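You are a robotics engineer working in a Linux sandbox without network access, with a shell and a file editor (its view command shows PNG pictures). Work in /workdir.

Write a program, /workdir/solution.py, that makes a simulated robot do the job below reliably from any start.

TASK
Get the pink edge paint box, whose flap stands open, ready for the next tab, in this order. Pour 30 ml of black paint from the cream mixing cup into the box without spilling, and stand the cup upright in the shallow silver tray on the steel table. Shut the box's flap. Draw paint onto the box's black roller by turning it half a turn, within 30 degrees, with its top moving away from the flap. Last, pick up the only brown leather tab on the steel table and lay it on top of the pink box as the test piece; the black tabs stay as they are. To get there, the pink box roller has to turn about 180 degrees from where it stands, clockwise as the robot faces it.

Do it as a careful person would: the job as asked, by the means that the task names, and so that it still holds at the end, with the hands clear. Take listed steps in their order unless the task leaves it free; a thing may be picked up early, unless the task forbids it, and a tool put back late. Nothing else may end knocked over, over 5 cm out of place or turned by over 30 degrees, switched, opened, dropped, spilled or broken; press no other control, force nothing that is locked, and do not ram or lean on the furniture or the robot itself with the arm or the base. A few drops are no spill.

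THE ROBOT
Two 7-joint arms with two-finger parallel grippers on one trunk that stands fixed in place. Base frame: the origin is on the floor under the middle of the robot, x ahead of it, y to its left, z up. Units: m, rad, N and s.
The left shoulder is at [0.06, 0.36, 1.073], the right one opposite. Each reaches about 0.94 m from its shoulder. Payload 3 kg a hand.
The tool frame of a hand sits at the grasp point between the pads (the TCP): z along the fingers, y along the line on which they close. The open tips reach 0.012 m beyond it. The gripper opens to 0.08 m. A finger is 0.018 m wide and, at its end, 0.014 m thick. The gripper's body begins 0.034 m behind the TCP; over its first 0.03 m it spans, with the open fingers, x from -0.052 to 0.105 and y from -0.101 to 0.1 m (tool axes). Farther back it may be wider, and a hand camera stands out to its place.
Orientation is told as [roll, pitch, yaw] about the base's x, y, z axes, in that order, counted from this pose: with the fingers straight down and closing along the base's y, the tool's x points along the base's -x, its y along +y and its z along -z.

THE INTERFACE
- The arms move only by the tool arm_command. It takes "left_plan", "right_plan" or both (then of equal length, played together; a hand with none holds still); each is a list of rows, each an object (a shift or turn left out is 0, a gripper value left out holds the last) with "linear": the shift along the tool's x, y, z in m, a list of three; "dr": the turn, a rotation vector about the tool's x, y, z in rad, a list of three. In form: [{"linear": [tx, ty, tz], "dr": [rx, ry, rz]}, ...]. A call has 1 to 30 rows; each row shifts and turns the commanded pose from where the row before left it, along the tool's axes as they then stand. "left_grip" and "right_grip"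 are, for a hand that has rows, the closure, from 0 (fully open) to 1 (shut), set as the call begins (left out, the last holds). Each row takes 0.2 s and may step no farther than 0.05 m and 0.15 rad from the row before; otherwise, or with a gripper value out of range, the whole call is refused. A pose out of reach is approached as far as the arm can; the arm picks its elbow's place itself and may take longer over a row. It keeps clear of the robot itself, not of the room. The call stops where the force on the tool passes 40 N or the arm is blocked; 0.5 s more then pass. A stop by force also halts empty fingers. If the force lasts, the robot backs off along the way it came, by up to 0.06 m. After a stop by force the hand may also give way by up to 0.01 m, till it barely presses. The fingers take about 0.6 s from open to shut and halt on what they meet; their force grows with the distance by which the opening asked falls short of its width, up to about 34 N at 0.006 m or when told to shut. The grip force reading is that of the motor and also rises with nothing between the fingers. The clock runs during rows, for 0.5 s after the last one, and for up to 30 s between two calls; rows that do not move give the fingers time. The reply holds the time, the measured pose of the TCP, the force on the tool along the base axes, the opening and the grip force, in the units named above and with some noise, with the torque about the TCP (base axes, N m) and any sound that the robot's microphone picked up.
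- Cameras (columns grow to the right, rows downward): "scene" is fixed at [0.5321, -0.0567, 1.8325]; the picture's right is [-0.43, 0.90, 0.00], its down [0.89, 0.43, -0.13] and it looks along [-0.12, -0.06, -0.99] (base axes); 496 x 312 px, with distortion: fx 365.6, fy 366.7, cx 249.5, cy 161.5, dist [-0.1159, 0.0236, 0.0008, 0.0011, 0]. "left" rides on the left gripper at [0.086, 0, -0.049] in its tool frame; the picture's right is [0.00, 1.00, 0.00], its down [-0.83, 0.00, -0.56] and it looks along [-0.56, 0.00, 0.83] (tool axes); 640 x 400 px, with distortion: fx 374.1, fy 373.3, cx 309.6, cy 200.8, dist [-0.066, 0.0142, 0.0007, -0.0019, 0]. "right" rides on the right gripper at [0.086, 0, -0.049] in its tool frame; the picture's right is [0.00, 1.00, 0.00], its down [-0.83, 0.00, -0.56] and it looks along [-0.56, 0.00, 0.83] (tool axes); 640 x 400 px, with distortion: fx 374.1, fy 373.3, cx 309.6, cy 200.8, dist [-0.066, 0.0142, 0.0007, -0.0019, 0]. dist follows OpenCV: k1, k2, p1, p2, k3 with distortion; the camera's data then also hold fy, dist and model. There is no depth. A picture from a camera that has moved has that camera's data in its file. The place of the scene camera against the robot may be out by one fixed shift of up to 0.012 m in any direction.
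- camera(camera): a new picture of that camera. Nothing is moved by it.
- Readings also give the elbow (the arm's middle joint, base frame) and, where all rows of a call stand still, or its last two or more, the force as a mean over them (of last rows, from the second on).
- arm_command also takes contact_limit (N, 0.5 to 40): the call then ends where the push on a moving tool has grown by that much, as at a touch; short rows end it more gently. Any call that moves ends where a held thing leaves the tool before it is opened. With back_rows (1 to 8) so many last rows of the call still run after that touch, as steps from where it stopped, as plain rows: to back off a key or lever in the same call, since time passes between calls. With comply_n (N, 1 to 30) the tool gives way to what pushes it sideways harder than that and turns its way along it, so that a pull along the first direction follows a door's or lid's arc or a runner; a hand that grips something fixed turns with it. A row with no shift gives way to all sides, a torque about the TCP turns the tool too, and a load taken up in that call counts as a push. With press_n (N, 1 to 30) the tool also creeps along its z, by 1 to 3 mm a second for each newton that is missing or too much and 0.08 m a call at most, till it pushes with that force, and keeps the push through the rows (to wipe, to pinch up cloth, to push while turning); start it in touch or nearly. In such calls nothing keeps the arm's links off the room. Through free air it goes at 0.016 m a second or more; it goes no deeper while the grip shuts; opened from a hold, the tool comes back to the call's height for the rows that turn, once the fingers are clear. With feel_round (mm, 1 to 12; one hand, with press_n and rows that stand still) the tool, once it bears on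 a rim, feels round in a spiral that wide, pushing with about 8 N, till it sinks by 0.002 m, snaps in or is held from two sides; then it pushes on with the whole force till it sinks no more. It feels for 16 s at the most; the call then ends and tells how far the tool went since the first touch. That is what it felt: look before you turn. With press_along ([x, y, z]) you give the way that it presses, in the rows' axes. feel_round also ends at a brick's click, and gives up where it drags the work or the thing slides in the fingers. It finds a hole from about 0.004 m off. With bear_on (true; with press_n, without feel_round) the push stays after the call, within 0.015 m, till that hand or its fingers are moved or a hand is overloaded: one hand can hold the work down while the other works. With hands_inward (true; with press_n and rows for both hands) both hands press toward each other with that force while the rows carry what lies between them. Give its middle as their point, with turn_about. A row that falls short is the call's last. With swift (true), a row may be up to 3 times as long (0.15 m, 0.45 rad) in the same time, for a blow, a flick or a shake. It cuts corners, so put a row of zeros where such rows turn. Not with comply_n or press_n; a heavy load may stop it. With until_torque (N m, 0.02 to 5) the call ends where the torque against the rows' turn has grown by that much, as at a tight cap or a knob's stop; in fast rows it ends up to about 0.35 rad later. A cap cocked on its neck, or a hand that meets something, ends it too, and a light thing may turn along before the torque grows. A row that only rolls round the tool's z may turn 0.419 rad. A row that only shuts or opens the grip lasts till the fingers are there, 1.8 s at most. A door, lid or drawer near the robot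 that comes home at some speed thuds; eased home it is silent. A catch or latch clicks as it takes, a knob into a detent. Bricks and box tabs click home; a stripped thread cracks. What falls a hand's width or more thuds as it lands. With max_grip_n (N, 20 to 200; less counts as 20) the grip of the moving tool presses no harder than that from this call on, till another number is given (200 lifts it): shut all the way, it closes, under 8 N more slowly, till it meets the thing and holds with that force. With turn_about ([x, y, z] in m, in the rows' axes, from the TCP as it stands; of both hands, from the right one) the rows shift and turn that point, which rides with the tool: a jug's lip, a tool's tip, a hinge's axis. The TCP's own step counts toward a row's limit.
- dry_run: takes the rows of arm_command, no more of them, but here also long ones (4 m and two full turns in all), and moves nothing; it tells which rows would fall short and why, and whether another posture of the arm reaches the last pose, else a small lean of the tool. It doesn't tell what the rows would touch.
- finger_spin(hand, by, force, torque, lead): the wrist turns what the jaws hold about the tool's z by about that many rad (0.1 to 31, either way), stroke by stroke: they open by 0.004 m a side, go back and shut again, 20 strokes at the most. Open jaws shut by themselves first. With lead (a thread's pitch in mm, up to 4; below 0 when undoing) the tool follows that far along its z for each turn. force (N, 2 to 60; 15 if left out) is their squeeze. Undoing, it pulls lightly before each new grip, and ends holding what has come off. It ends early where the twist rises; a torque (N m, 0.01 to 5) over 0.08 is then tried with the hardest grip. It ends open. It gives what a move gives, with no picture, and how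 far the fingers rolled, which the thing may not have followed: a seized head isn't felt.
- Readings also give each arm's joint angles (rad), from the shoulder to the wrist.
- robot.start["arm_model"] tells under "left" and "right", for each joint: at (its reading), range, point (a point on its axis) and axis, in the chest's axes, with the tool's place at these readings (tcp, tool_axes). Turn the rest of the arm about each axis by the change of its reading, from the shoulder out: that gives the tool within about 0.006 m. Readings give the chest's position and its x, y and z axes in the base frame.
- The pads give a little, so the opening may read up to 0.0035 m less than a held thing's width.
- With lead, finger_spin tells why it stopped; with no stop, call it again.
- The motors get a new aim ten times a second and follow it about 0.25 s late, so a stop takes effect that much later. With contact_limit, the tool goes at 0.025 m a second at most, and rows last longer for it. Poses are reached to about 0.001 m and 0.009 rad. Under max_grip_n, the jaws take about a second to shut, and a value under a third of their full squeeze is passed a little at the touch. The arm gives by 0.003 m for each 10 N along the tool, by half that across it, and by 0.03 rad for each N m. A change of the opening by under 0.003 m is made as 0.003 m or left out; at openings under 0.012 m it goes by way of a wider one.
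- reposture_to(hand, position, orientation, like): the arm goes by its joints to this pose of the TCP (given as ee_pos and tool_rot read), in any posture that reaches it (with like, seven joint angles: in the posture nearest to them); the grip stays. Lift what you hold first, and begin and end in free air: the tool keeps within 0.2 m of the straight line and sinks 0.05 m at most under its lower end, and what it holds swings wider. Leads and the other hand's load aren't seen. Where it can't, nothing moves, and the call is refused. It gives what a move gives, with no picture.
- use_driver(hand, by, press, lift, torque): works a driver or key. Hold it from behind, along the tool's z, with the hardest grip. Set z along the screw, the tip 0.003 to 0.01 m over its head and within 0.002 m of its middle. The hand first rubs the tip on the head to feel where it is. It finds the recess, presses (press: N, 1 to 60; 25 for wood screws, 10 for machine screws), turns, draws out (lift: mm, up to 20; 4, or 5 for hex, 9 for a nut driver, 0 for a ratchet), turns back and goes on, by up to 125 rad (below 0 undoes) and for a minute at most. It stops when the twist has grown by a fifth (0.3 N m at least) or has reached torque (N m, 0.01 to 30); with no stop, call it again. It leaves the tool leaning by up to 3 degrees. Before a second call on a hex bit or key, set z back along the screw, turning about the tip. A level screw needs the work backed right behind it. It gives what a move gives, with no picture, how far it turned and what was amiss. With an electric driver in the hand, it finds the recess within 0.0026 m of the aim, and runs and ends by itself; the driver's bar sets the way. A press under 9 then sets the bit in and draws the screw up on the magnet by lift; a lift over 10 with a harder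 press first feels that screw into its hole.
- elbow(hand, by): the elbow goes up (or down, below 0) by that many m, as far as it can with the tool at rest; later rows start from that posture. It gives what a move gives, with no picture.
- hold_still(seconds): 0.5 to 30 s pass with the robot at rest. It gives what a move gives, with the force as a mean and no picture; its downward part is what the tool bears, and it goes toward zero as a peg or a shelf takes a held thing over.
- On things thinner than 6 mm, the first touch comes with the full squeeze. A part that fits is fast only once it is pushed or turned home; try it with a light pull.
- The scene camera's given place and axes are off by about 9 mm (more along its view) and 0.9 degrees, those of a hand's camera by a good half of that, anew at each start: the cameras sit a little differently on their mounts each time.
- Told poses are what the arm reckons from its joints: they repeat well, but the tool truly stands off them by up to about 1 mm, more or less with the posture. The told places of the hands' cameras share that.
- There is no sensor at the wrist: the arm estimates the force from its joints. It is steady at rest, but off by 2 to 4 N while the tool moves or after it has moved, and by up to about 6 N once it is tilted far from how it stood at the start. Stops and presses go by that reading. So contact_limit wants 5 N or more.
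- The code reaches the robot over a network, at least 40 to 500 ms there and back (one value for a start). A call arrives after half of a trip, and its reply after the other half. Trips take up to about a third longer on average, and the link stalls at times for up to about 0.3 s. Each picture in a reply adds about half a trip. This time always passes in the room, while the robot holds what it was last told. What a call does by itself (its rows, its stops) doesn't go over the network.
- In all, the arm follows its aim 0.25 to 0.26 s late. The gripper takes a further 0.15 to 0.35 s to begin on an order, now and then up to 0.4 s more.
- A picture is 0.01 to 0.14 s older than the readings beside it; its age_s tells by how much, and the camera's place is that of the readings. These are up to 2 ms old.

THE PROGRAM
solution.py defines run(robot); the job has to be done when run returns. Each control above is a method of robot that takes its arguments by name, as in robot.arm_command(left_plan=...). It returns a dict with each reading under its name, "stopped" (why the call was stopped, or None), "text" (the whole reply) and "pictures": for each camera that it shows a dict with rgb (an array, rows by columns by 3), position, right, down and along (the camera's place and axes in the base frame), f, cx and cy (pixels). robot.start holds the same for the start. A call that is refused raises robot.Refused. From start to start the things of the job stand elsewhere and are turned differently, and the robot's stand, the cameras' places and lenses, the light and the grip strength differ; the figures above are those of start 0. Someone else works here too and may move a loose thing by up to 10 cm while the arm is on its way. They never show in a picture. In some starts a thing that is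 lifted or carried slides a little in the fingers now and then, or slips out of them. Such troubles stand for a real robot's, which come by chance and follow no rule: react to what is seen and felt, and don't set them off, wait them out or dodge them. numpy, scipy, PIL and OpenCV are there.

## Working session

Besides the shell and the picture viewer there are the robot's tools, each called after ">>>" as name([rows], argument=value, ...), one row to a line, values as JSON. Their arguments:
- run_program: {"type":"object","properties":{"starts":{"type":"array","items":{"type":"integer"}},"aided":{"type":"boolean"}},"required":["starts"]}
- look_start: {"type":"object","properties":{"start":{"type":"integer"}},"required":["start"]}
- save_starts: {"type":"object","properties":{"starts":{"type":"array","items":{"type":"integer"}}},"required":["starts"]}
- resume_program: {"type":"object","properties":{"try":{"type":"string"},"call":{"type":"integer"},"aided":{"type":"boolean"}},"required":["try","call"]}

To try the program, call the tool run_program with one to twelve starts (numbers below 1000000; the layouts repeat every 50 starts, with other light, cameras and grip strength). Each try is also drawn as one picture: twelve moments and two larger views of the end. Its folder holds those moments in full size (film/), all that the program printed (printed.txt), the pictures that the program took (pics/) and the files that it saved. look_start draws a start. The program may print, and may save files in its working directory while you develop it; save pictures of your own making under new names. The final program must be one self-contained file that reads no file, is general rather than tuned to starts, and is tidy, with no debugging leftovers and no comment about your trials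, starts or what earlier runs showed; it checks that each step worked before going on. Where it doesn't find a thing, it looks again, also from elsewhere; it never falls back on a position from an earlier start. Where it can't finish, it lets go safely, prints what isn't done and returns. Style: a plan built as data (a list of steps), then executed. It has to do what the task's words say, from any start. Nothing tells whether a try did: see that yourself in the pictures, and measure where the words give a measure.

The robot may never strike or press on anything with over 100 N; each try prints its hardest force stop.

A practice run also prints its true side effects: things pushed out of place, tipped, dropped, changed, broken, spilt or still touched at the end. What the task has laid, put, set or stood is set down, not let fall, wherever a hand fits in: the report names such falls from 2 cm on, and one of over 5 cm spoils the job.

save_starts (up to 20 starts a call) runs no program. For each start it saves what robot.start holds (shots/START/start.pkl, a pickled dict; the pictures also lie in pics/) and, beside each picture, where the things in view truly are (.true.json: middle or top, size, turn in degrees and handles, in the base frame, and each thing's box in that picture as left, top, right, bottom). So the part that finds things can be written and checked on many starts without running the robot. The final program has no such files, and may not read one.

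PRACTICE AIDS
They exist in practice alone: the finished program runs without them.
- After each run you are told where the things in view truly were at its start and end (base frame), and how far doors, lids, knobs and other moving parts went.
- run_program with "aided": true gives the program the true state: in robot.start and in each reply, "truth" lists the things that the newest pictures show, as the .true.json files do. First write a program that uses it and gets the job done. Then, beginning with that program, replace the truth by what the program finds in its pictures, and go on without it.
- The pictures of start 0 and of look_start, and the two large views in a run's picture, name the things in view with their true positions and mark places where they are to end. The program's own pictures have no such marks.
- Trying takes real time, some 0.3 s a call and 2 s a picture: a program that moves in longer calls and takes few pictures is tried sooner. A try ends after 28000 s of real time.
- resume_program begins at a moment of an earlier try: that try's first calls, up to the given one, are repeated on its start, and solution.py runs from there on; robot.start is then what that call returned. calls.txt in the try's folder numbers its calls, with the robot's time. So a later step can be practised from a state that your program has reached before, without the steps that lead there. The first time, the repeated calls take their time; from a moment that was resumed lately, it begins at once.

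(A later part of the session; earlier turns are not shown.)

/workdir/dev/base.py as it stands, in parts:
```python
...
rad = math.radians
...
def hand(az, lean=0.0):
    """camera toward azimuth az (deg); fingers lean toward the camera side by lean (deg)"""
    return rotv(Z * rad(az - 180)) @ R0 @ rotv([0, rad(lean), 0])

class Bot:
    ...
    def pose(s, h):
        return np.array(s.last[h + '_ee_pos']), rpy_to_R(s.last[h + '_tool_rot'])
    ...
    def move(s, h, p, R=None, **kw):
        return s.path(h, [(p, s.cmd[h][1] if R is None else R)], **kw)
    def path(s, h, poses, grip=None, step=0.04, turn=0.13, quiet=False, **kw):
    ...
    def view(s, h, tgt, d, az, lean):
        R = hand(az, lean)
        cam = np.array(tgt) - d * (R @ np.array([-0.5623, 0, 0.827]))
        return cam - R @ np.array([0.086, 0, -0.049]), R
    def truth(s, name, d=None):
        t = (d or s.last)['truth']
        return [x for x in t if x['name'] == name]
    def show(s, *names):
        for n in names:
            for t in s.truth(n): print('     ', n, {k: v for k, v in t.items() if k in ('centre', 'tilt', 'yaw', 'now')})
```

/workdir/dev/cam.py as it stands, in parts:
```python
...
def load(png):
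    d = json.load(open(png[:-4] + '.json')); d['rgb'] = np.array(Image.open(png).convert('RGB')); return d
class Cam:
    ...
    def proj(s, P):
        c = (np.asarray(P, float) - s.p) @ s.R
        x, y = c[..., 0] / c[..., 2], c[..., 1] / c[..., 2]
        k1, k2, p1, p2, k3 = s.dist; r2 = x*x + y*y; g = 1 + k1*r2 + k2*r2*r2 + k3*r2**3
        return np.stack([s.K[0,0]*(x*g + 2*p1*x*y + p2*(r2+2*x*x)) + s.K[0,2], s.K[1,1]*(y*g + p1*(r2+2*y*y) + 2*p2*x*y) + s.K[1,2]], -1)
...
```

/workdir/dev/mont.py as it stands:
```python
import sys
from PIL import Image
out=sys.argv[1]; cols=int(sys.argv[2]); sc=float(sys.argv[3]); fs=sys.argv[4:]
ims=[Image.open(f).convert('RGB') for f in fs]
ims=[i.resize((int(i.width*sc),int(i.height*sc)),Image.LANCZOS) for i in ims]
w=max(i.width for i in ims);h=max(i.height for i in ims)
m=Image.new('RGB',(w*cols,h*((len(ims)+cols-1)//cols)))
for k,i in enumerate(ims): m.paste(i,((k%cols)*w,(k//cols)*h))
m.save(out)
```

View /workdir/tmp/m.png

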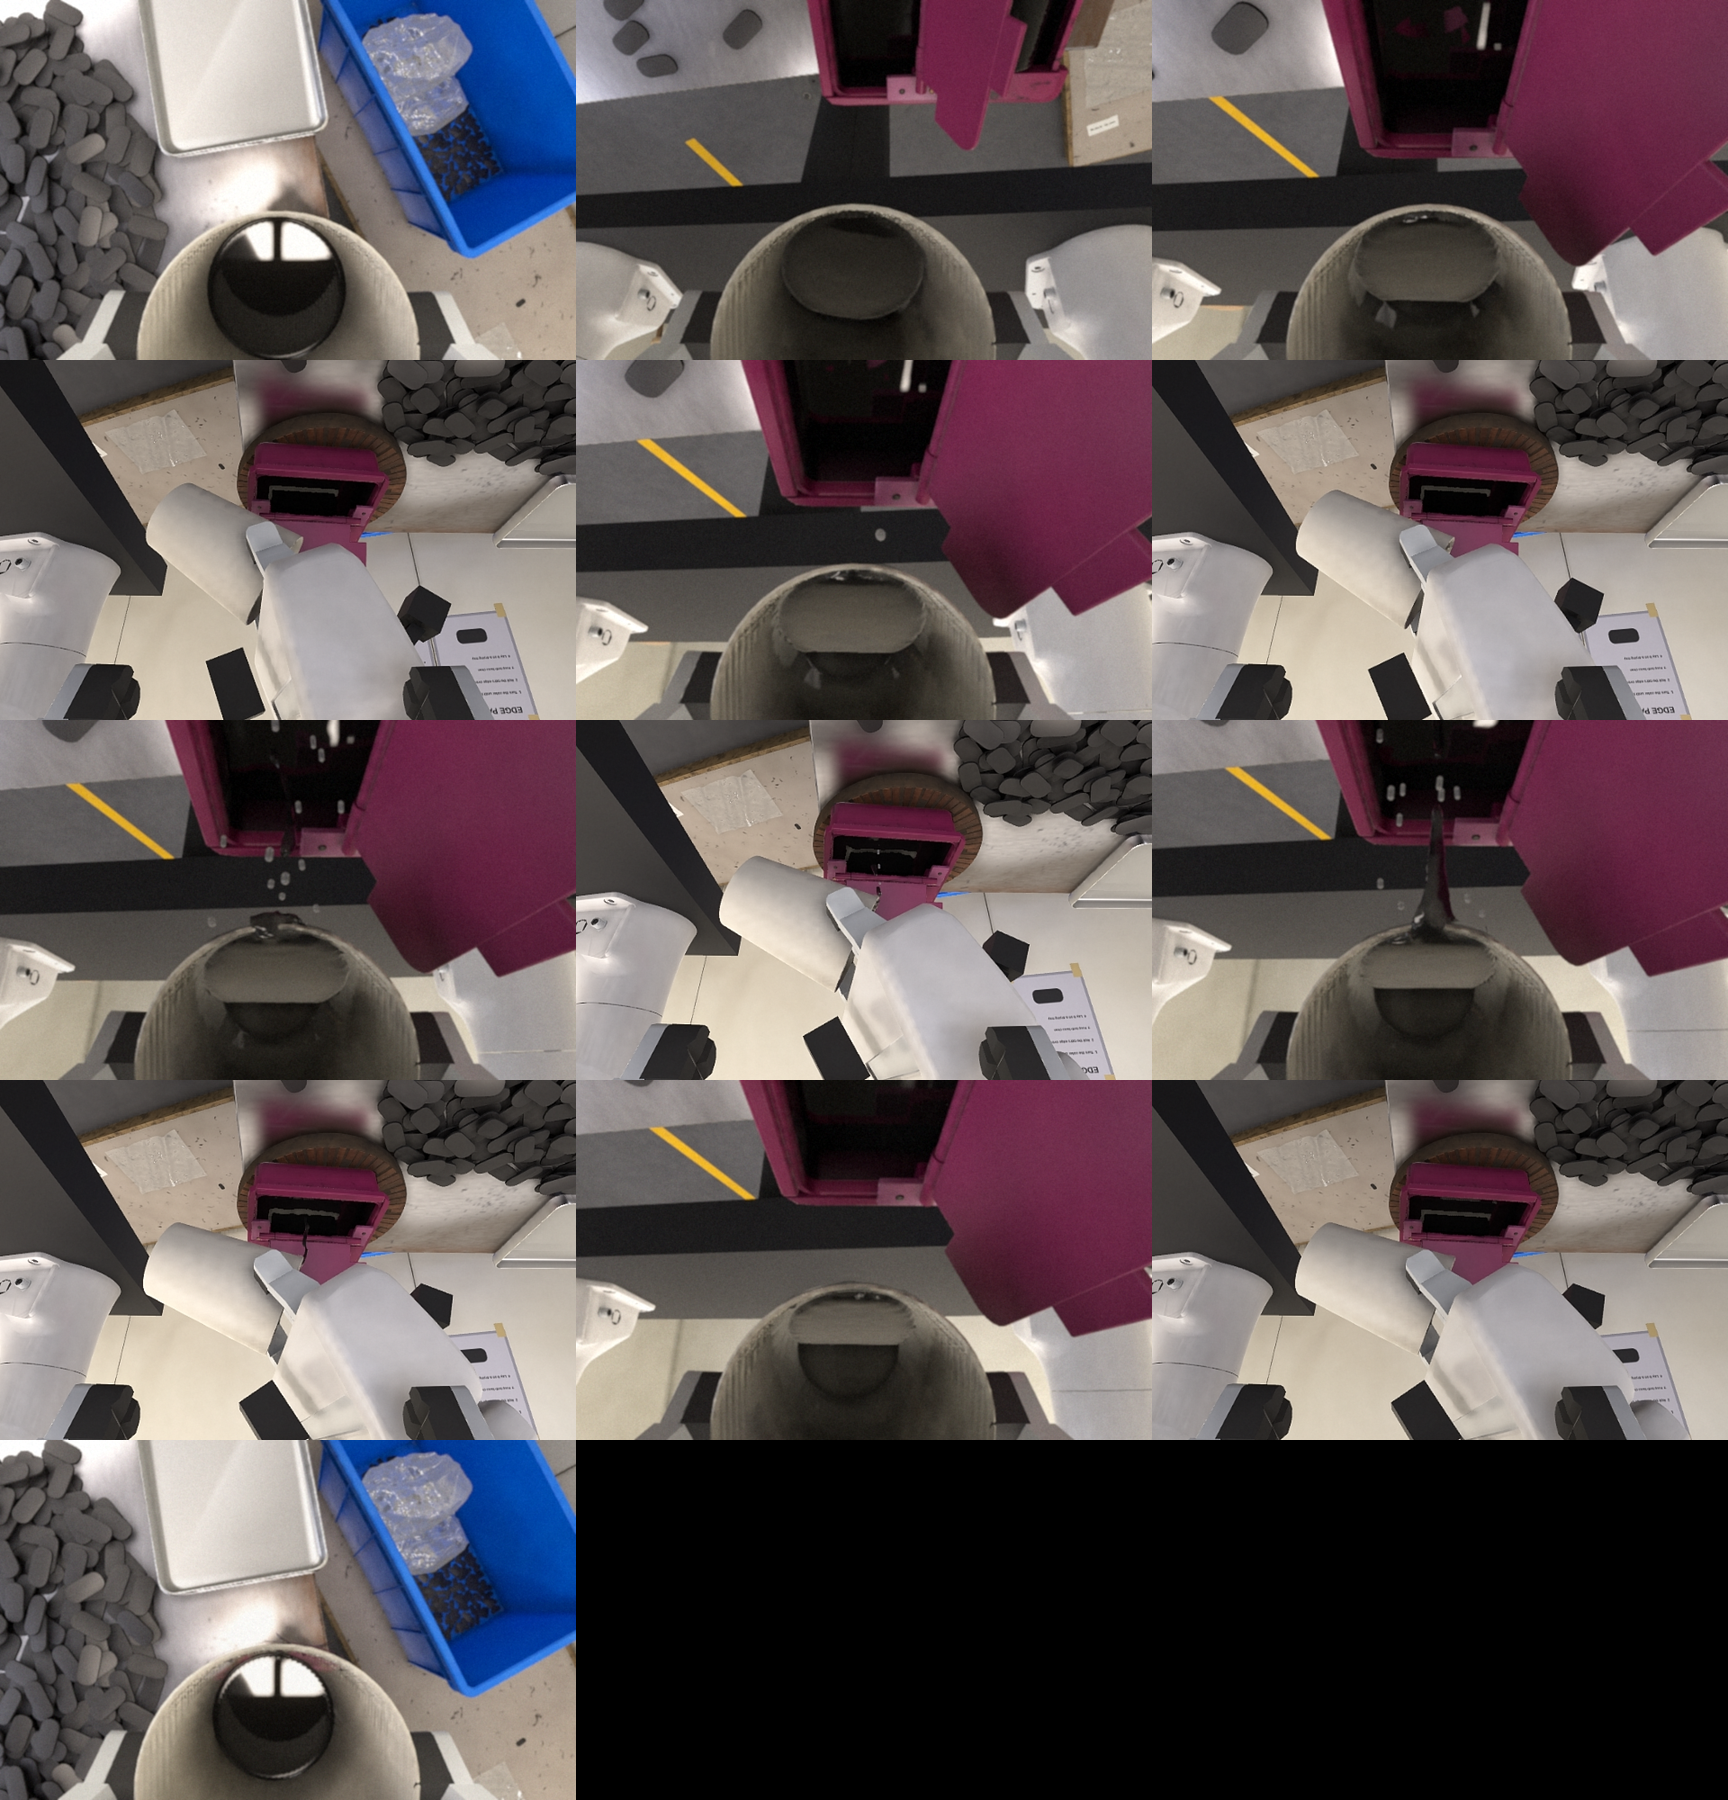

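```bash
cd /workdir; python3 -c "
from PIL import Image
a=Image.open('runs/008_start0/pics/036_right.png').crop((140,220,480,400)).resize((1360,720),Image.BICUBIC)
b=Image.open('runs/008_start0/pics/061_right.png').crop((140,220,480,400)).resize((1360,720),Image.BICUBIC)
m=Image.new('RGB',(1360,1440));m.paste(a,(0,0));m.paste(b,(0,720));m=m.point(lambda v:int(255*(v/255)**0.7));m.save('tmp/m.png')
"
```

```text
(no output)
```

View /workdir/tmp/m.png

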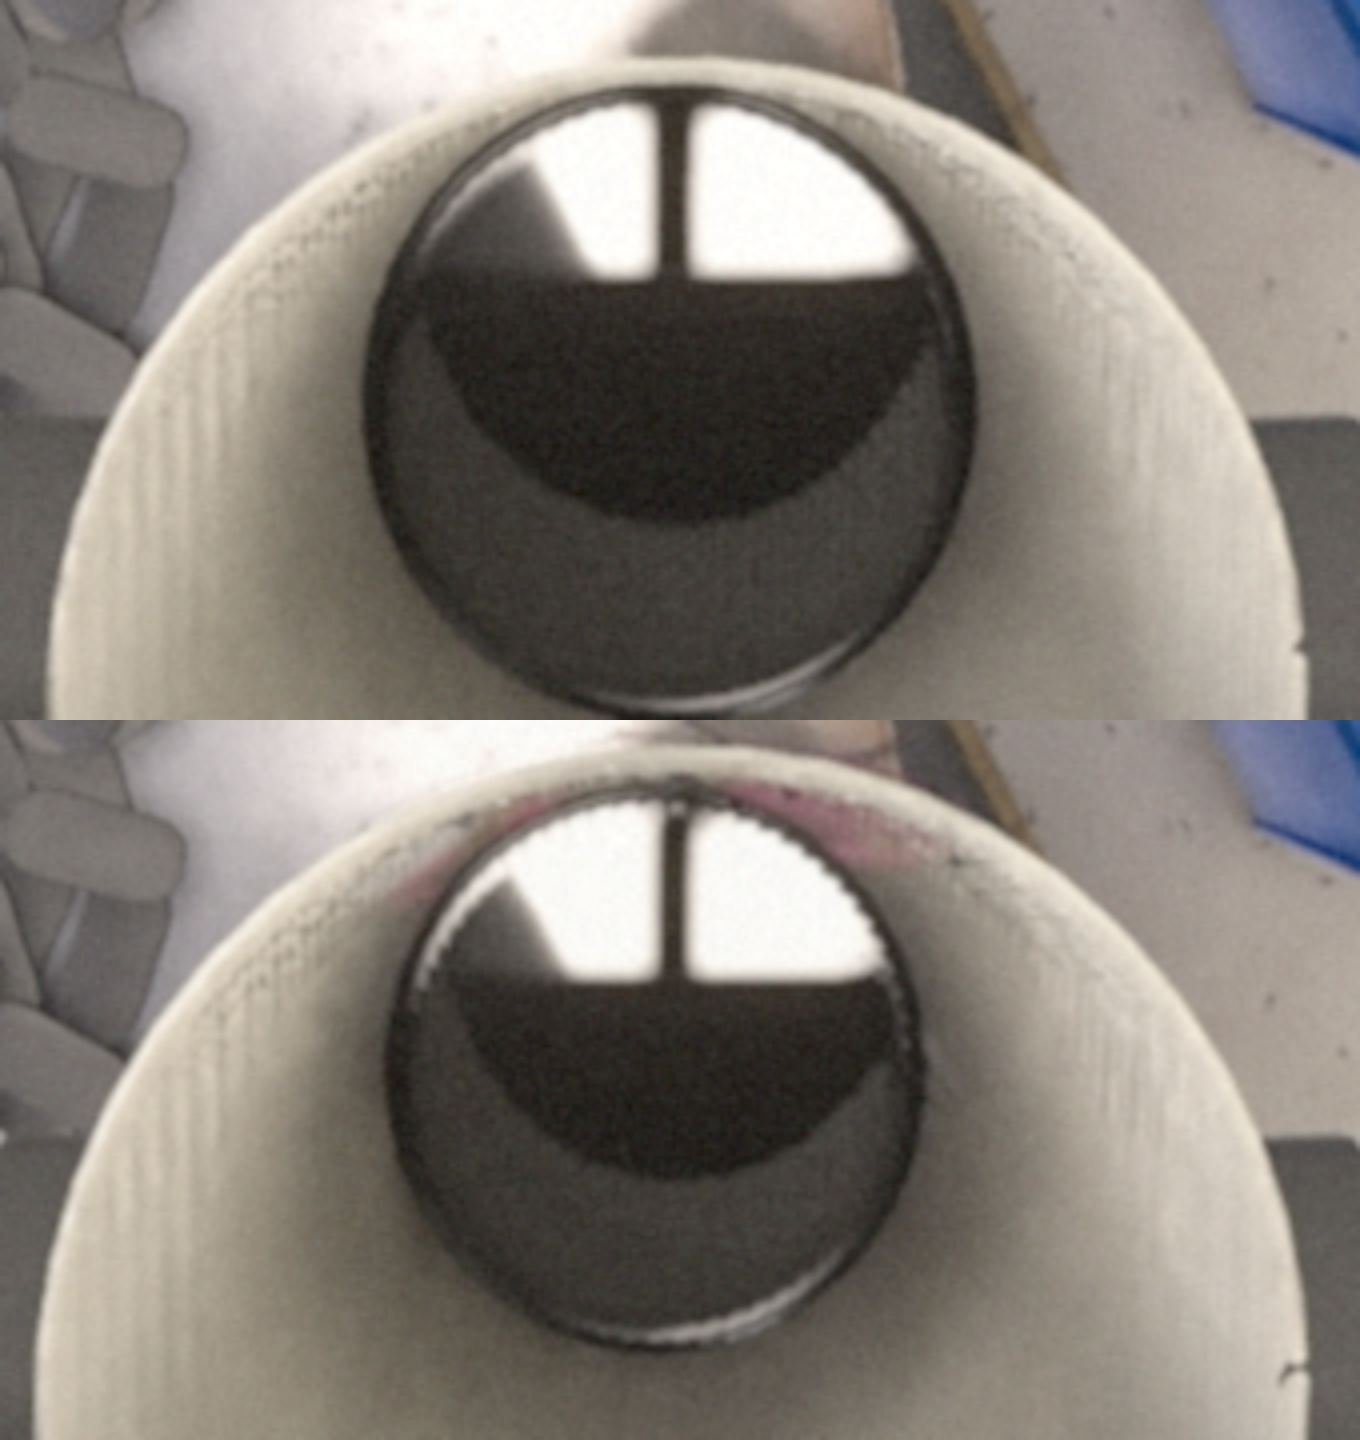

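```bash
cd /workdir; cat dev/base.py > solution.py; cat >> solution.py <<'EOF'

def run(robot):
    b = Bot(robot); b.track = True
    box = np.array(b.truth('edge paint box')[0]['centre']) * [1, 1, 0]
    a = rad(-4.7); U = np.array([math.cos(a), math.sin(a), 0]); V = np.cross(Z, U)
    F, RO = 'pink paint box flap', 'pink box roller'
    def B(u, v, z): return box + u * U + v * V + z * Z
    R = hand(175.3)
    p, Rv = b.view('right', B(0, 0, 0.82), 0.33, 180, -25)
    b.move('right', [0.6, -0.45, 1.1])
    b.move('left', B(0, -0.04, 0.95), R, grip=1)
    robot.camera(camera='left')
    b.move('left', B(0, -0.04, 0.855), R, step=0.02); b.show(F)
    for v in (-0.025, -0.015, -0.005, 0.005, 0.015):
        r = b.move('left', B(0, v, 0.855), R, step=0.003); b.show(F)
        if 'sound' in r['text']: print(r['text'])
    b.last = robot.hold_still(seconds=1); b.show(F)
    for v, z in ((0.025, 0.85), (0.035, 0.84), (0.043, 0.83)):
        r = b.move('left', B(0, v, z), R, step=0.003); b.show(F)
    r = b.move('left', B(0, 0.045, 0.815), R, step=0.002, contact_limit=5); b.show(F); print(r['text'][:200], r.keys())
    b.move('left', B(0, 0.0, 0.92), R); b.show(F)
    b.last = robot.camera(camera='left')
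    for k in range(3):
        b.move('left', B(0, -0.021, 0.83), R); b.show(RO)
        b.move('left', B(0, -0.021, 0.815), R, step=0.002, contact_limit=5); b.show(RO)
        p = b.pose('left')[0]
        for j in range(3):
            b.move('left', p - V * 0.006 * (j + 1) - Z * 0.0005 * k, R, step=0.002); b.show(RO)
        b.move('left', B(0, -0.039, 0.83), R); b.show(RO, 'edge paint box')
    b.move('left', B(0, 0.0, 0.92), R); b.show(F)
    b.last = robot.camera(camera='left')
EOF
```

```text
(no output)
```

>>> run_program(starts=[0], aided=true)

```text
start 0: the program ran to its end; ended at 52 s after 36 calls; force stops 0; side effects: none; picture: runs/009_start0/film.png
truly, at the start (base frame, m): mixing cup middle [0.584, -0.207, 0.795], turned 48.0 degrees; edge paint box middle [0.41, -0.144, 0.788], turned -95.0 degrees; drying tray middle [0.75, -0.195, 0.758], turned 0.0 degrees; pink paint box flap middle [0.41, -0.145, 0.838], turned to 115.0 degrees (shut 0.0, open 115.0); pink box roller middle [0.408, -0.174, 0.794], turned to 0.0 degrees (shut 0.0, open 360.0); leather tab middle [0.622, 0.09, 0.758], turned -68.0 degrees; leather tab middle [0.595, 0.08, 0.758], turned -39.0 degrees; leather tab middle [0.611, 0.09, 0.756], turned 33.0 degrees; leather tab middle [0.569, 0.092, 0.758], turned 1.0 degrees; leather tab middle [0.689, 0.126, 0.758], turned -51.0 degrees; leather tab middle [0.672, 0.112, 0.756], turned -4.0 degrees; leather tab middle [0.644, 0.098, 0.754], turned 14.0 degrees; leather tab middle [0.677, 0.121, 0.755], turned 25.0 degrees; leather tab middle [0.612, 0.094, 0.752], turned 7.0 degrees; leather tab middle [0.576, 0.096, 0.753], turned 3.0 degrees; leather tab middle [0.566, 0.082, 0.756], turned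 -33.0 degrees
truly, at the end (base frame, m): mixing cup middle [0.584, -0.207, 0.795], turned 48.0 degrees; edge paint box middle [0.411, -0.144, 0.788], turned -95.0 degrees; drying tray middle [0.75, -0.195, 0.758], turned 0.0 degrees; pink paint box flap middle [0.414, -0.103, 0.807], turned to -0.0 degrees (shut 0.0, open 115.0); pink box roller middle [0.408, -0.174, 0.794], turned to 164.4 degrees (shut 0.0, open 360.0); leather tab middle [0.392, 0.368, 0.751], turned 106.0 degrees; round bamboo stand middle [0.425, -0.149, 0.759], turned -90.0 degrees; leather tab middle [0.475, -0.068, 0.755], turned -63.0 degrees; leather tab middle [0.494, -0.086, 0.755], turned -35.0 degrees; leather tab middle [0.51, -0.094, 0.761], turned 11.0 degrees; leather tab middle [0.489, -0.073, 0.752], turned 10.0 degrees; leather tab middle [0.469, -0.046, 0.754], turned -45.0 degrees; leather tab middle [0.523, -0.096, 0.759], turned -12.0 degrees; leather tab middle [0.484, -0.056, 0.752], turned 20.0 degrees; leather tab middle [0.52, -0.103, 0.753], turned 18.0 degrees; leather tab middle [0.518, -0.085, 0.757], turned -88.0 degrees
truly, parts that move: pink paint box flap turns from 0 (shut) to 115 (open) degrees: 115 at the start, -0 to 115 on the way, -0 at the end; pink box roller turns from 0 (shut) to 360 (open) degrees: 0 at the start, 0 to 164.7 on the way, 164.4 at the end
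-0.   -0.23] F [-1.8, 0.8, 4.3] op 0.0 24.9 q [ 0.74  0.63  0.26  1.86 -0.25  0.68  1.07]
      pink box roller {'centre': [0.408, -0.174, 0.794], 'now': 91.2}
l t 40.7 [ 0.4068 -0.1821  0.825 ] err [0.5 0.6 0.1] [ 0.23 -0.06 -0.23] F [0.3, 0.2, 3.7] op 0.0 24.6 q [ 0.75  0.64  0.26  1.84 -0.25  0.68  1.08]
      pink box roller {'centre': [0.408, -0.174, 0.794], 'now': 109.1}
l t 41.6 [ 0.4068 -0.1818  0.829 ] err [-0.   1.1 -1. ] [ 0.23 -0.   -0.12] F [0.0, 0.7, -0.5] op 0.0 24.4 q [ 0.75  0.64  0.26  1.84 -0.25  0.69  1.08]
      pink box roller {'centre': [0.408, -0.174, 0.794], 'now': 108.1}
      edge paint box {'centre': [0.411, -0.144, 0.788], 'yaw': -95.0, 'tilt': 0}
l t 42.6 [ 0.4077 -0.1638  0.8297] err [-0.6  1.1 -0.3] [ 0.29 -0.06 -0.12] F [-0.5, -1.2, 1.6] op 0.0 24.9 q [ 0.73  0.6   0.27  1.91 -0.24  0.66  1.06]
      pink box roller {'centre': [0.408, -0.174, 0.794], 'now': 108.1}
stopped stopped in row 5 (left hand): the force on the tool changed by as much as was asked; the commanded pose now lies on the row's line, as far along as the tool got
l t 44.4 [ 0.4081 -0.1644  0.8252] err [-0.2  0.5 10.2] [ 0.23 -0.06 -0.12] F [-1.0, -0.3, 2.0] op 0.0 24.7 q [ 0.73  0.61  0.26  1.9  -0.24  0.66  1.06]
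      pink box roller {'centre': [0.408, -0.174, 0.794], 'now': 110.3}
l t 45.9 [ 0.4079 -0.1699  0.8253] err [0.3 0.5 1.1] [-0.17  0.23 -0.12] F [-1.0, 0.8, 5.1] op 0.0 24.7 q [ 0.74  0.62  0.26  1.88 -0.24  0.68  1.07]
      pink box roller {'centre': [0.408, -0.174, 0.794], 'now': 127.7}
l t 47.5 [ 0.4076 -0.1759  0.8252] err [0.5 0.5 1. ] [-0.06  0.11 -0.23] F [-1.5, 1.4, 5.8] op 0.0 24.8 q [ 0.75  0.64  0.26  1.86 -0.25  0.68  1.07]
      pink box roller {'centre': [0.408, -0.174, 0.794], 'now': 146.6}
l t 48.8 [ 0.4074 -0.1821  0.8249] err [0.8 0.2 0.7] [-0.17  0.11 -0.23] F [-0.6, 0.8, 3.1] op 0.0 24.3 q [ 0.76  0.65  0.26  1.83 -0.25  0.7   1.08]
      pink box roller {'centre': [0.408, -0.174, 0.794], 'now': 164.7}
l t 49.8 [ 0.4077 -0.1825  0.829 ] err [ 0.9  0.4 -1. ] [-0.17  0.23 -0.23] F [-0.2, 0.0, -0.7] op 0.0 24.6 q [ 0.75  0.64  0.26  1.83 -0.24  0.7   1.08]
      pink box roller {'centre': [0.408, -0.174, 0.794], 'now': 164.4}
      edge paint box {'centre': [0.411, -0.144, 0.788], 'yaw': -95.0, 'tilt': 0}
l t 51.1 [ 0.4098 -0.1437  0.9196] err [-0.2  0.3 -0.4] [-0.06  0.11 -0.12] F [-0.3, 0.0, 1.0] op 0.0 24.7 q [ 0.67  0.4   0.31  1.96 -0.16  0.81  0.99]
      pink paint box flap {'centre': [0.414, -0.103, 0.807], 'now': -0.0}
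```

```bash
cd /workdir; d=$(ls -d runs/* | tail -1); echo $d; sed -e 's/ op .*//' -e "s/'centre': \[[^]]*\], 'now'//" $d/printed.txt | cut -c1-400 | tr -s ' ' | awk '/^ pink/{printf " %s", $NF; next}{printf "\n%s",$0}';  python3 dev/mont.py tmp/m.png 3 0.9 $(ls $d/pics/*.png | tail -n 3)
```

```text
runs/009_start0

r t 1.3 [ 0.6 -0.4502 1.1003] err [ 0. -0.2 0.3] [-0.11 0. -0.11] F [-2.6, 0.2, 1.4]
l t 4.2 [ 0.4073 -0.1837 0.9496] err [ 0.6 0.2 -0.4] [-0. -0.11 -0.06] F [0.3, 0.4, 1.3]
l t 6.3 [ 0.4069 -0.1841 0.8542] err [ 0.2 -0.2 -0.8] [ 0.11 -0. -0.06] F [-0.6, -0.1, 1.6] 115.0}
l t 8.3 [ 0.4086 -0.1685 0.8545] err [ 0.6 0.4 -0.5] [ 0.11 -0.11 -0.06] F [0.2, -2.1, 1.3] 106.8}
l t 9.8 [ 0.4093 -0.1587 0.8546] err [ 0.5 0.2 -0.4] [ 0.17 -0.11 -0.12] F [0.3, -1.6, 0.5] 95.9}
l t 11.3 [ 0.4104 -0.1489 0.8545] err [ 0.8 0.1 -0.5] [ 0.17 -0.11 -0.12] F [-0.4, -1.0, 1.4] 86.3}
l t 12.9 [ 0.4111 -0.1391 0.8541] err [ 0.7 -0.1 -0.9] [ 0.11 -0. -0.12] F [-0.7, -0.9, 0.2] 77.3}
l t 14.5 [ 0.4116 -0.1292 0.8548] err [ 0.4 -0.1 -0.2] [ 0.17 -0.11 -0.12] F [-0.8, -2.2, 0.6] 62.8} 62.7}
l t 17.8 [ 0.4124 -0.1194 0.8494] err [ 0.4 -0.3 -0.6] [ 0.11 -0. -0.12] F [-0.6, -1.5, 1.5] 46.2}
l t 19.5 [ 0.4134 -0.1092 0.8395] err [ 0.5 -0.1 -0.5] [ 0.11 -0.11 -0.12] F [-1.2, -1.4, 1.0] 26.6}
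l t 21.2 [ 0.4143 -0.1014 0.8292] err [ 0.8 -0.3 -0.8] [ 0.11 -0. -0.12] F [-0.6, -0.6, 1.1] 10.7}
stopped stopped in row 7 (left hand): the force on the tool changed by as much as was asked; the commanded pose now lies on the row's line, as far along as the tool got
l t 23.3 [ 0.4141 -0.1006 0.8203] err [ 0.4 -1.4 5.3] [ 0.11 -0. -0.12] F [0.1, -0.4, 2.6] -0.0}
time: 23.3
left_ee_pos: [0.4141, -0.1006, 0.8203]
left_tool_rot: [-0.002, 0.0, -0.08]
left_contact_force: [0.1, -0.4, 2.6]
left_ft_torque: [-0.01, -0.14, 0.14]
left_opening: 0.0
left_gripper_force: 24 dict_keys(['stopped', 'text', 'time', 'left_ee_pos', 'left_tool_rot', 'left_contact_force', 'left_ft_torque', 'left_opening', 'left_gripper_force', 'left_joint angles', 'left_elbow', 'right_ee_pos', 'right_tool_rot', 'right_contact_force', 'right_ft_torque', 'right_opening', 'right_gripper_force', 'right_joint angles', 'right_elbow', "left joints allow a turn about the tool'
l t 24.7 [ 0.4097 -0.1433 0.9202] err [-0.3 0.7 0.2] [ 0.11 -0. -0.12] F [-0.6, -0.5, 0.3] -0.0}
l t 26.4 [ 0.4083 -0.165 0.8303] err [ 0. -0.1 0.3] [ 0.11 -0. -0.12] F [-0.8, -1.0, 0.3] 0.0}
stopped stopped in row 6 (left hand): the force on the tool changed by as much as was asked; the commanded pose now lies on the row's line, as far along as the tool got
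l t 28.3 [ 0.4085 -0.1657 0.8253] err [ 0.2 -0.8 10.3] [ 0.17 -0.11 -0.12] F [-0.8, -0.8, 2.6] 2.7}
l t 29.6 [ 0.4076 -0.1699 0.8251] err [-0.4 1.8 -0.2] [-0.29 0.17 0.4 ] F [0.2, 1.4, 4.6] 16.1}
l t 31.2 [ 0.4071 -0.1769 0.8251] err [-0.4 0.8 -0.2] [-0.29 0.17 0.4 ] F [-0.2, 1.3, 3.7] 36.8}
l t 32.6 [ 0.4069 -0.1826 0.8252] err [-0.1 1. -0.1] [-0.29 0.17 0.4 ] F [-1.4, 0.9, 1.1] 53.6}
l t 33.5 [ 0.4067 -0.1815 0.829 ] err [-0.1 1.4 -1. ] [-0.29 0.17 0.4 ] F [-0.5, 0.3, 0.0] 53.5}
 edge paint box {'centre': [0.411, -0.144, 0.788], 'yaw': -95.0, 'tilt': 0}
l t 34.5 [ 0.4073 -0.1638 0.8293] err [-1. 1.1 -0.7] [-0.23 0.17 0.4 ] F [-0.3, -0.8, 0.7] 53.5}
stopped stopped in row 5 (left hand): the force on the tool changed by as much as was asked; the commanded pose now lies on the row's line, as far along as the tool got
l t 36.2 [ 0.4078 -0.1648 0.8254] err [-0.5 0.1 10.4] [-0.29 0.17 0.4 ] F [-0.1, -0.6, 1.7] 54.2}
l t 37.8 [ 0.4076 -0.1694 0.8251] err [0.3 1.4 0.2] [ 0.23 -0.06 -0.12] F [-0.3, 0.6, 2.8] 70.3}
l t 39.3 [ 0.4072 -0.1761 0.8252] err [0.4 0.7 0.3] [ 0.23 -0. -0.23] F [-1.8, 0.8, 4.3] 91.2}
l t 40.7 [ 0.4068 -0.1821 0.825 ] err [0.5 0.6 0.1] [ 0.23 -0.06 -0.23] F [0.3, 0.2, 3.7] 109.1}
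l t 41.6 [ 0.4068 -0.1818 0.829 ] err [-0. 1.1 -1. ] [ 0.23 -0. -0.12] F [0.0, 0.7, -0.5] 108.1}
 edge paint box {'centre': [0.411, -0.144, 0.788], 'yaw': -95.0, 'tilt': 0}
l t 42.6 [ 0.4077 -0.1638 0.8297] err [-0.6 1.1 -0.3] [ 0.29 -0.06 -0.12] F [-0.5, -1.2, 1.6] 108.1}
stopped stopped in row 5 (left hand): the force on the tool changed by as much as was asked; the commanded pose now lies on the row's line, as far along as the tool got
l t 44.4 [ 0.4081 -0.1644 0.8252] err [-0.2 0.5 10.2] [ 0.23 -0.06 -0.12] F [-1.0, -0.3, 2.0] 110.3}
l t 45.9 [ 0.4079 -0.1699 0.8253] err [0.3 0.5 1.1] [-0.17 0.23 -0.12] F [-1.0, 0.8, 5.1] 127.7}
l t 47.5 [ 0.4076 -0.1759 0.8252] err [0.5 0.5 1. ] [-0.06 0.11 -0.23] F [-1.5, 1.4, 5.8] 146.6}
l t 48.8 [ 0.4074 -0.1821 0.8249] err [0.8 0.2 0.7] [-0.17 0.11 -0.23] F [-0.6, 0.8, 3.1] 164.7}
l t 49.8 [ 0.4077 -0.1825 0.829 ] err [ 0.9 0.4 -1. ] [-0.17 0.23 -0.23] F [-0.2, 0.0, -0.7] 164.4}
 edge paint box {'centre': [0.411, -0.144, 0.788], 'yaw': -95.0, 'tilt': 0}
l t 51.1 [ 0.4098 -0.1437 0.9196] err [-0.2 0.3 -0.4] [-0.06 0.11 -0.12] F [-0.3, 0.0, 1.0] -0.0}
```

View /workdir/tmp/m.png

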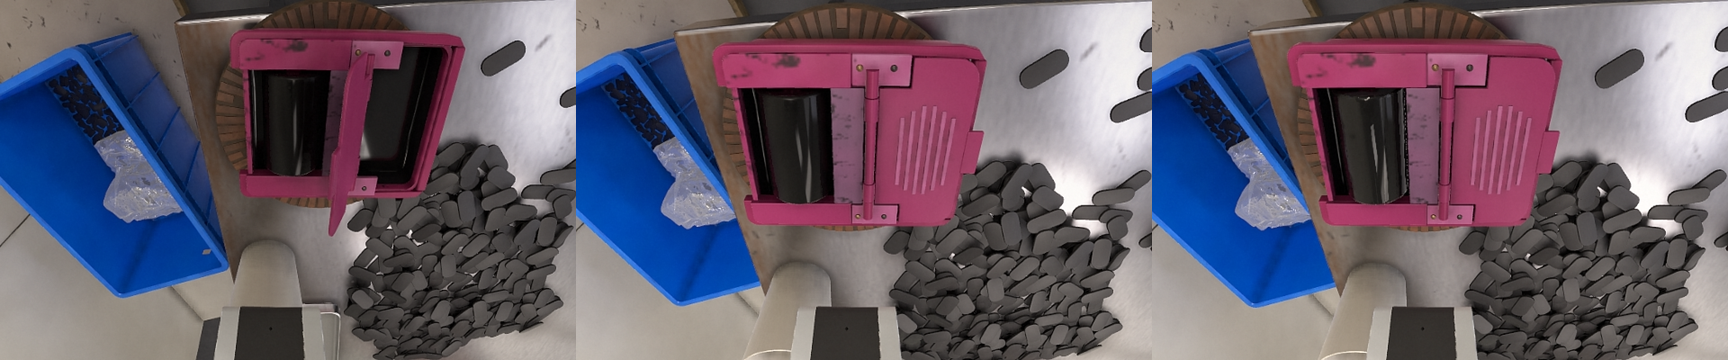

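```bash
cd /workdir; cat dev/base.py > solution.py; cat >> solution.py <<'EOF'

def run(robot):
    b = Bot(robot); b.track = True
    box = np.array([0.411, -0.144, 0])
    a = rad(-4.7); U = np.array([math.cos(a), math.sin(a), 0]); V = np.cross(Z, U)
    def B(u, v, z): return box + u * U + v * V + z * Z
    def tabs():
        print('    ', [(t['centre'], t['yaw'], t['tilt']) for t in b.truth('leather tab') if t['centre'][1] > 0.25 or t['centre'][2] > 0.78])
    b.cmd['left'] = (B(0, 0, 0.92), hand(175.3))
    b.move('left', *b.view('left', B(0, -0.03, 0.81), 0.13, 175.3, 0), grip=0); robot.camera(camera='left')
    b.move('left', B(0, 0, 0.92))
    b.move('left', *b.view('left', B(0, -0.03, 0.81), 0.16, 85.3, 10)); robot.camera(camera='left')
    b.move('left', B(0, 0, 0.92))
    T = np.array([0.392, 0.368, 0.75]); R = hand(106)
    b.move('left', T + [0, 0, 0.17], R)
    b.move('left', T + [0, 0, 0.06], R, grip=0.6)
    b.last = robot.camera(camera='left'); tabs()
    b.move('left', T + [0, 0, 0.022], R)
    b.move('left', T + [0, 0, 0.005], R, step=0.002, contact_limit=5)
    b.last = robot.camera(camera='left'); tabs()
    p = b.pose('left')[0]
    b.move('left', p + [0, 0, 0.0002], R, grip=1, max_grip_n=20); tabs()
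    b.move('left', p + [0, 0, 0.0002], R); tabs()
    b.move('left', p + [0, 0, 0.03], R, step=0.01); tabs()
    b.last = robot.camera(camera='left'); tabs()
    b.move('left', p + [0, 0, 0.12], R); tabs()
    R = hand(175.3)
    b.move('left', B(0, 0.038, 0.87), R); tabs()
    b.last = robot.camera(camera='left'); tabs()
    b.move('left', B(0, 0.038, 0.83), R); tabs()
    b.move('left', B(0, 0.038, 0.815), R, step=0.002, contact_limit=5); tabs()
    p = b.pose('left')[0]
    b.move('left', p + [0, 0, 0.0005], R, grip=0.65); tabs()
    b.move('left', p + [0, 0, 0.06], R, step=0.01); tabs()
    b.last = robot.camera(camera='left'); tabs()
EOF
```

```text
(no output)
```

>>> resume_program(try="009_start0", call=36, aided=true)

```text
start 0: the program crashed; ended at 69 s after 12 calls; force stops 0; side effects: none; picture: runs/010_start0/film.png
truly, at the start (base frame, m): mixing cup middle [0.584, -0.207, 0.795], turned 48.0 degrees; edge paint box middle [0.41, -0.144, 0.788], turned -95.0 degrees; drying tray middle [0.75, -0.195, 0.758], turned 0.0 degrees; pink paint box flap middle [0.41, -0.145, 0.838], turned to 115.0 degrees (shut 0.0, open 115.0); pink box roller middle [0.408, -0.174, 0.794], turned to 0.0 degrees (shut 0.0, open 360.0); leather tab middle [0.622, 0.09, 0.758], turned -68.0 degrees; leather tab middle [0.595, 0.08, 0.758], turned -39.0 degrees; leather tab middle [0.611, 0.09, 0.756], turned 33.0 degrees; leather tab middle [0.569, 0.092, 0.758], turned 1.0 degrees; leather tab middle [0.689, 0.126, 0.758], turned -51.0 degrees; leather tab middle [0.672, 0.112, 0.756], turned -4.0 degrees; leather tab middle [0.644, 0.098, 0.754], turned 14.0 degrees; leather tab middle [0.677, 0.121, 0.755], turned 25.0 degrees; leather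 tab middle [0.612, 0.094, 0.752], turned 7.0 degrees; leather tab middle [0.576, 0.096, 0.753], turned 3.0 degrees; leather tab middle [0.566, 0.082, 0.756], turned -33.0 degrees
truly, at the end (base frame, m): mixing cup middle [0.584, -0.207, 0.795], turned 48.0 degrees; edge paint box middle [0.411, -0.144, 0.788], turned -95.0 degrees; drying tray middle [0.75, -0.195, 0.758], turned 0.0 degrees; pink paint box flap middle [0.414, -0.103, 0.807], turned to -0.0 degrees (shut 0.0, open 115.0); pink box roller middle [0.408, -0.174, 0.794], turned to 164.4 degrees (shut 0.0, open 360.0); leather tab middle [0.392, 0.368, 0.751], turned 106.0 degrees; wiping rag middle [0.486, 0.193, 0.76], its own corners [[0.407, 0.237, 0.759], [0.412, 0.141, 0.762], [0.56, 0.12, 0.757], [0.552, 0.213, 0.76]], 39% lying open; leather tab middle [0.397, 0.064, 0.751], turned -66.0 degrees; leather tab middle [0.489, 0.077, 0.751], turned -40.0 degrees; leather tab middle [0.374, 0.057, 0.751], turned -88.0 degrees; leather tab middle [0.42, 0.053, 0.751], turned -68.0 degrees; leather tab middle [0.52, 0.075, 0.752], turned 75.0 degrees; leather tab middle [0.532, 0.08, 0.754], turned 33.0 degrees; leather tab middle [0.497, 0.064, 0.753], turned -79.0 degrees; leather tab middle [0.569, 0.092, 0.758], turned 1.0 degrees; leather tab middle [0.515, 0.052, 0.751], turned -96.0 degrees
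truly, parts that move: pink paint box flap turns from 0 (shut) to 115 (open) degrees: 115 at the start, -0 to 115 on the way, -0 at the end; pink box roller turns from 0 (shut) to 360 (open) degrees: 0 at the start, 0 to 164.7 on the way, 164.4 at the end
l t 53.2 [ 0.4205 -0.1741  0.8675] err [-0.9  0.9 -1. ] [-0.63  0.   -0.17] F [-0.7, -0.6, 0.4] op 0.0798 0.0 q [ 0.73  0.57  0.27  1.84 -0.22  0.77  1.04]
l t 54.7 [ 0.4098 -0.1438  0.9199] err [-1.2  0.2 -0.1] [-0.4  -0.06 -0.23] F [0.5, -0.8, -0.2] op 0.0798 0.1 q [ 0.68  0.4   0.3   1.96 -0.17  0.81  1.  ]
l t 58.0 [ 0.407  -0.1848  0.8928] err [-0.7 -0.4  0.1] [-0.15  0.2  -0.1 ] F [-0.5, 0.2, 1.9] op 0.0798 0.1 q [ 0.61  0.64  0.49  1.68 -0.45  1.08 -0.36]
l t 59.5 [ 0.4104 -0.1436  0.919 ] err [-0.6  0.4 -1. ] [-0.15  0.08 -0.1 ] F [-0.5, -0.2, 0.2] op 0.0798 0.1 q [ 0.53  0.5   0.52  1.83 -0.4   1.05 -0.41]
l t 62.9 [0.3893 0.3684 0.9217] err [-2.7  0.4  1.7] [-0.11 -0.17  0.03] F [-0.6, -0.8, 0.4] op 0.0798 0.1 q [-0.03 -0.4   0.    2.93  0.01  0.61 -1.32]
l t 64.8 [0.3901 0.3683 0.8113] err [-1.9  0.3  1.3] [ 0.    0.4  -0.32] F [-0.7, 0.4, 1.9] op 0.0323 0.1 q [-0.04  0.05  0.01  2.93 -0.04  0.16 -1.28]
     [([0.392, 0.368, 0.751], 106.0, 0)]
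l t 66.1 [0.3903 0.3679 0.7735] err [-1.7 -0.1  1.5] [ 0.    0.4  -0.32] F [-1.0, 0.2, 2.3] op 0.0323 0.0 q [-0.02  0.22 -0.02  2.89 -0.08  0.03 -1.25]
stopped stopped in row 8 (left hand): the force on the tool changed by as much as was asked; the commanded pose now lies on the row's line, as far along as the tool got
l t 68.5 [0.3902 0.3685 0.7622] err [-1.8  0.5  7.2] [ 0.    0.29 -0.32] F [-0.6, 0.0, 1.2] op 0.0323 0.0 q [-0.02  0.28 -0.02  2.88 -0.08 -0.01 -1.25]
     [([0.392, 0.368, 0.751], 106.0, 0)]
Traceback (most recent call last):
  File "solution.py", line 93, in run
    p = b.pose('left')[0]
        ~~~~~~^^^^^^^^
  File "solution.py", line 34, in pose
    return np.array(s.last[h + '_ee_pos']), rpy_to_R(s.last[h + '_tool_rot'])
                    ~~~~~~^^^^^^^^^^^^^^^
KeyError: 'left_ee_pos'
```

```bash
cd /workdir; d=$(ls -d runs/* | tail -1); echo $d; head -c 1800 $d/printed.txt | sed -e 's/ q .*//';  python3 dev/mont.py tmp/m.png 3 1.0 $(ls $d/pics/*.png | tail -n 7)
```

```text
runs/010_start0
l t 53.2 [ 0.4205 -0.1741  0.8675] err [-0.9  0.9 -1. ] [-0.63  0.   -0.17] F [-0.7, -0.6, 0.4] op 0.0798 0.0
l t 54.7 [ 0.4098 -0.1438  0.9199] err [-1.2  0.2 -0.1] [-0.4  -0.06 -0.23] F [0.5, -0.8, -0.2] op 0.0798 0.1
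l t 58.0 [ 0.407  -0.1848  0.8928] err [-0.7 -0.4  0.1] [-0.15  0.2  -0.1 ] F [-0.5, 0.2, 1.9] op 0.0798 0.1
l t 59.5 [ 0.4104 -0.1436  0.919 ] err [-0.6  0.4 -1. ] [-0.15  0.08 -0.1 ] F [-0.5, -0.2, 0.2] op 0.0798 0.1
l t 62.9 [0.3893 0.3684 0.9217] err [-2.7  0.4  1.7] [-0.11 -0.17  0.03] F [-0.6, -0.8, 0.4] op 0.0798 0.1
l t 64.8 [0.3901 0.3683 0.8113] err [-1.9  0.3  1.3] [ 0.    0.4  -0.32] F [-0.7, 0.4, 1.9] op 0.0323 0.1
     [([0.392, 0.368, 0.751], 106.0, 0)]
l t 66.1 [0.3903 0.3679 0.7735] err [-1.7 -0.1  1.5] [ 0.    0.4  -0.32] F [-1.0, 0.2, 2.3] op 0.0323 0.0
stopped stopped in row 8 (left hand): the force on the tool changed by as much as was asked; the commanded pose now lies on the row's line, as far along as the tool got
l t 68.5 [0.3902 0.3685 0.7622] err [-1.8  0.5  7.2] [ 0.    0.29 -0.32] F [-0.6, 0.0, 1.2] op 0.0323 0.0
     [([0.392, 0.368, 0.751], 106.0, 0)]
Traceback (most recent call last):
  File "solution.py", line 93, in run
    p = b.pose('left')[0]
 
```

View /workdir/tmp/m.png

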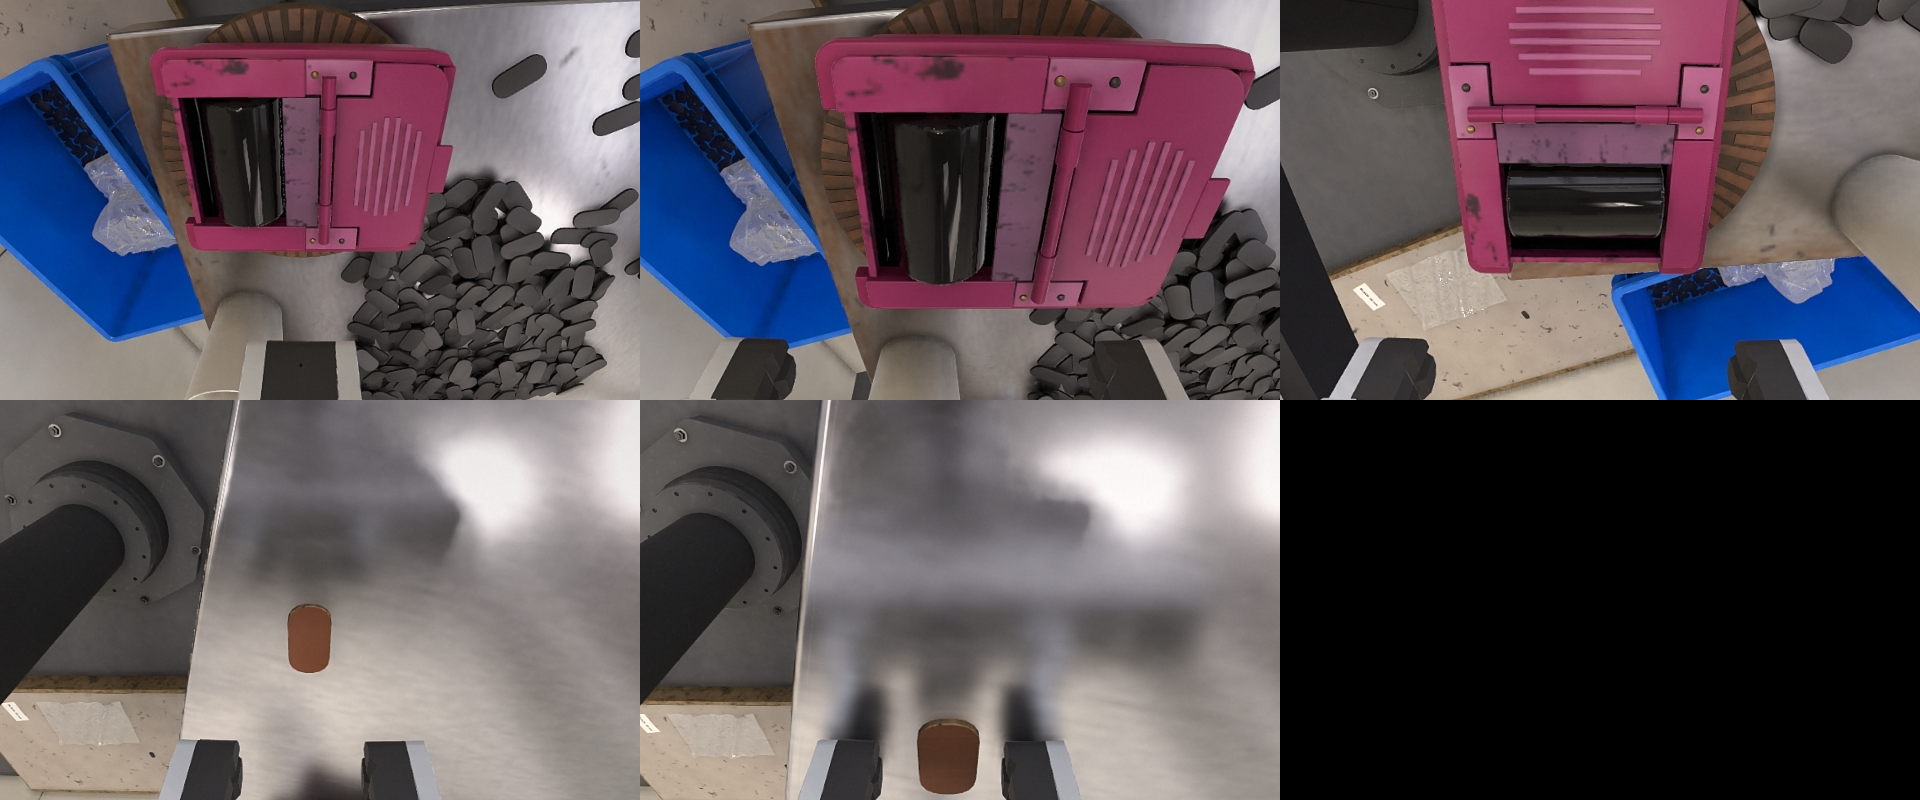

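```bash
cd /workdir; python3 - <<'EOF'
s=open('dev/base.py').read()
s+='''    def cam(s, c):
        r = s.r.camera(camera=c)
        if 'truth' in r: s.last['truth'] = r['truth']
        return r['pictures'][c]
'''
open('dev/base.py','w').write(s)
t=open('solution.py').read()
t=t[t.index('def run(robot)'):].replace("b.last = robot.camera(camera='left')","b.cam('left')")
t=t.replace("b.cmd['left'] = (B(0, 0, 0.92), hand(175.3))","T = np.array([0.392, 0.368, 0.75]); R = hand(106)\n    b.cmd['left'] = (T + [-0.0018, 0, 0.022 + 0.0015], R)")
i=t.index("    b.move('left', *b.view"); j=t.index("    b.move('left', T + [0, 0, 0.005]")
t=t[:i]+t[j:]
open('solution.py','w').write(s+'\n'+t)
EOF
cat > dev/m3.py <<'EOF'
import sys; sys.path.insert(0,'dev')
from cam import *
tiles=[]
for s in range(50):
    d=load(f'shots/{s}/pics/000_scene.png'); C=Cam(d)
    T=json.load(open(f'shots/{s}/pics/000_scene.true.json'))['things']
    b=[t for t in T if t['name']=='edge paint box'][0]['centre']
    X,Y=np.meshgrid(np.arange(-0.12,0.36,0.003)+b[0],np.arange(-0.1,0.70,0.003)+b[1],indexing='ij')
    uv=C.proj(np.dstack([X,Y,np.full(X.shape,0.75)])).astype(np.float32)
    im=cv2.remap(C.rgb,uv[...,0],uv[...,1],cv2.INTER_CUBIC)
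    cv2.putText(im,f'{s} {b[0]} {b[1]}',(2,12),0,0.45,(0,255,0))
    tiles.append(im)
tiles+= [tiles[0]*0]*6
Image.fromarray(np.vstack([np.hstack(tiles[i*7:i*7+7]) for i in range(8)])).save('tmp/m.png')
EOF
python3 dev/m3.py
```

```text
(no output)
```

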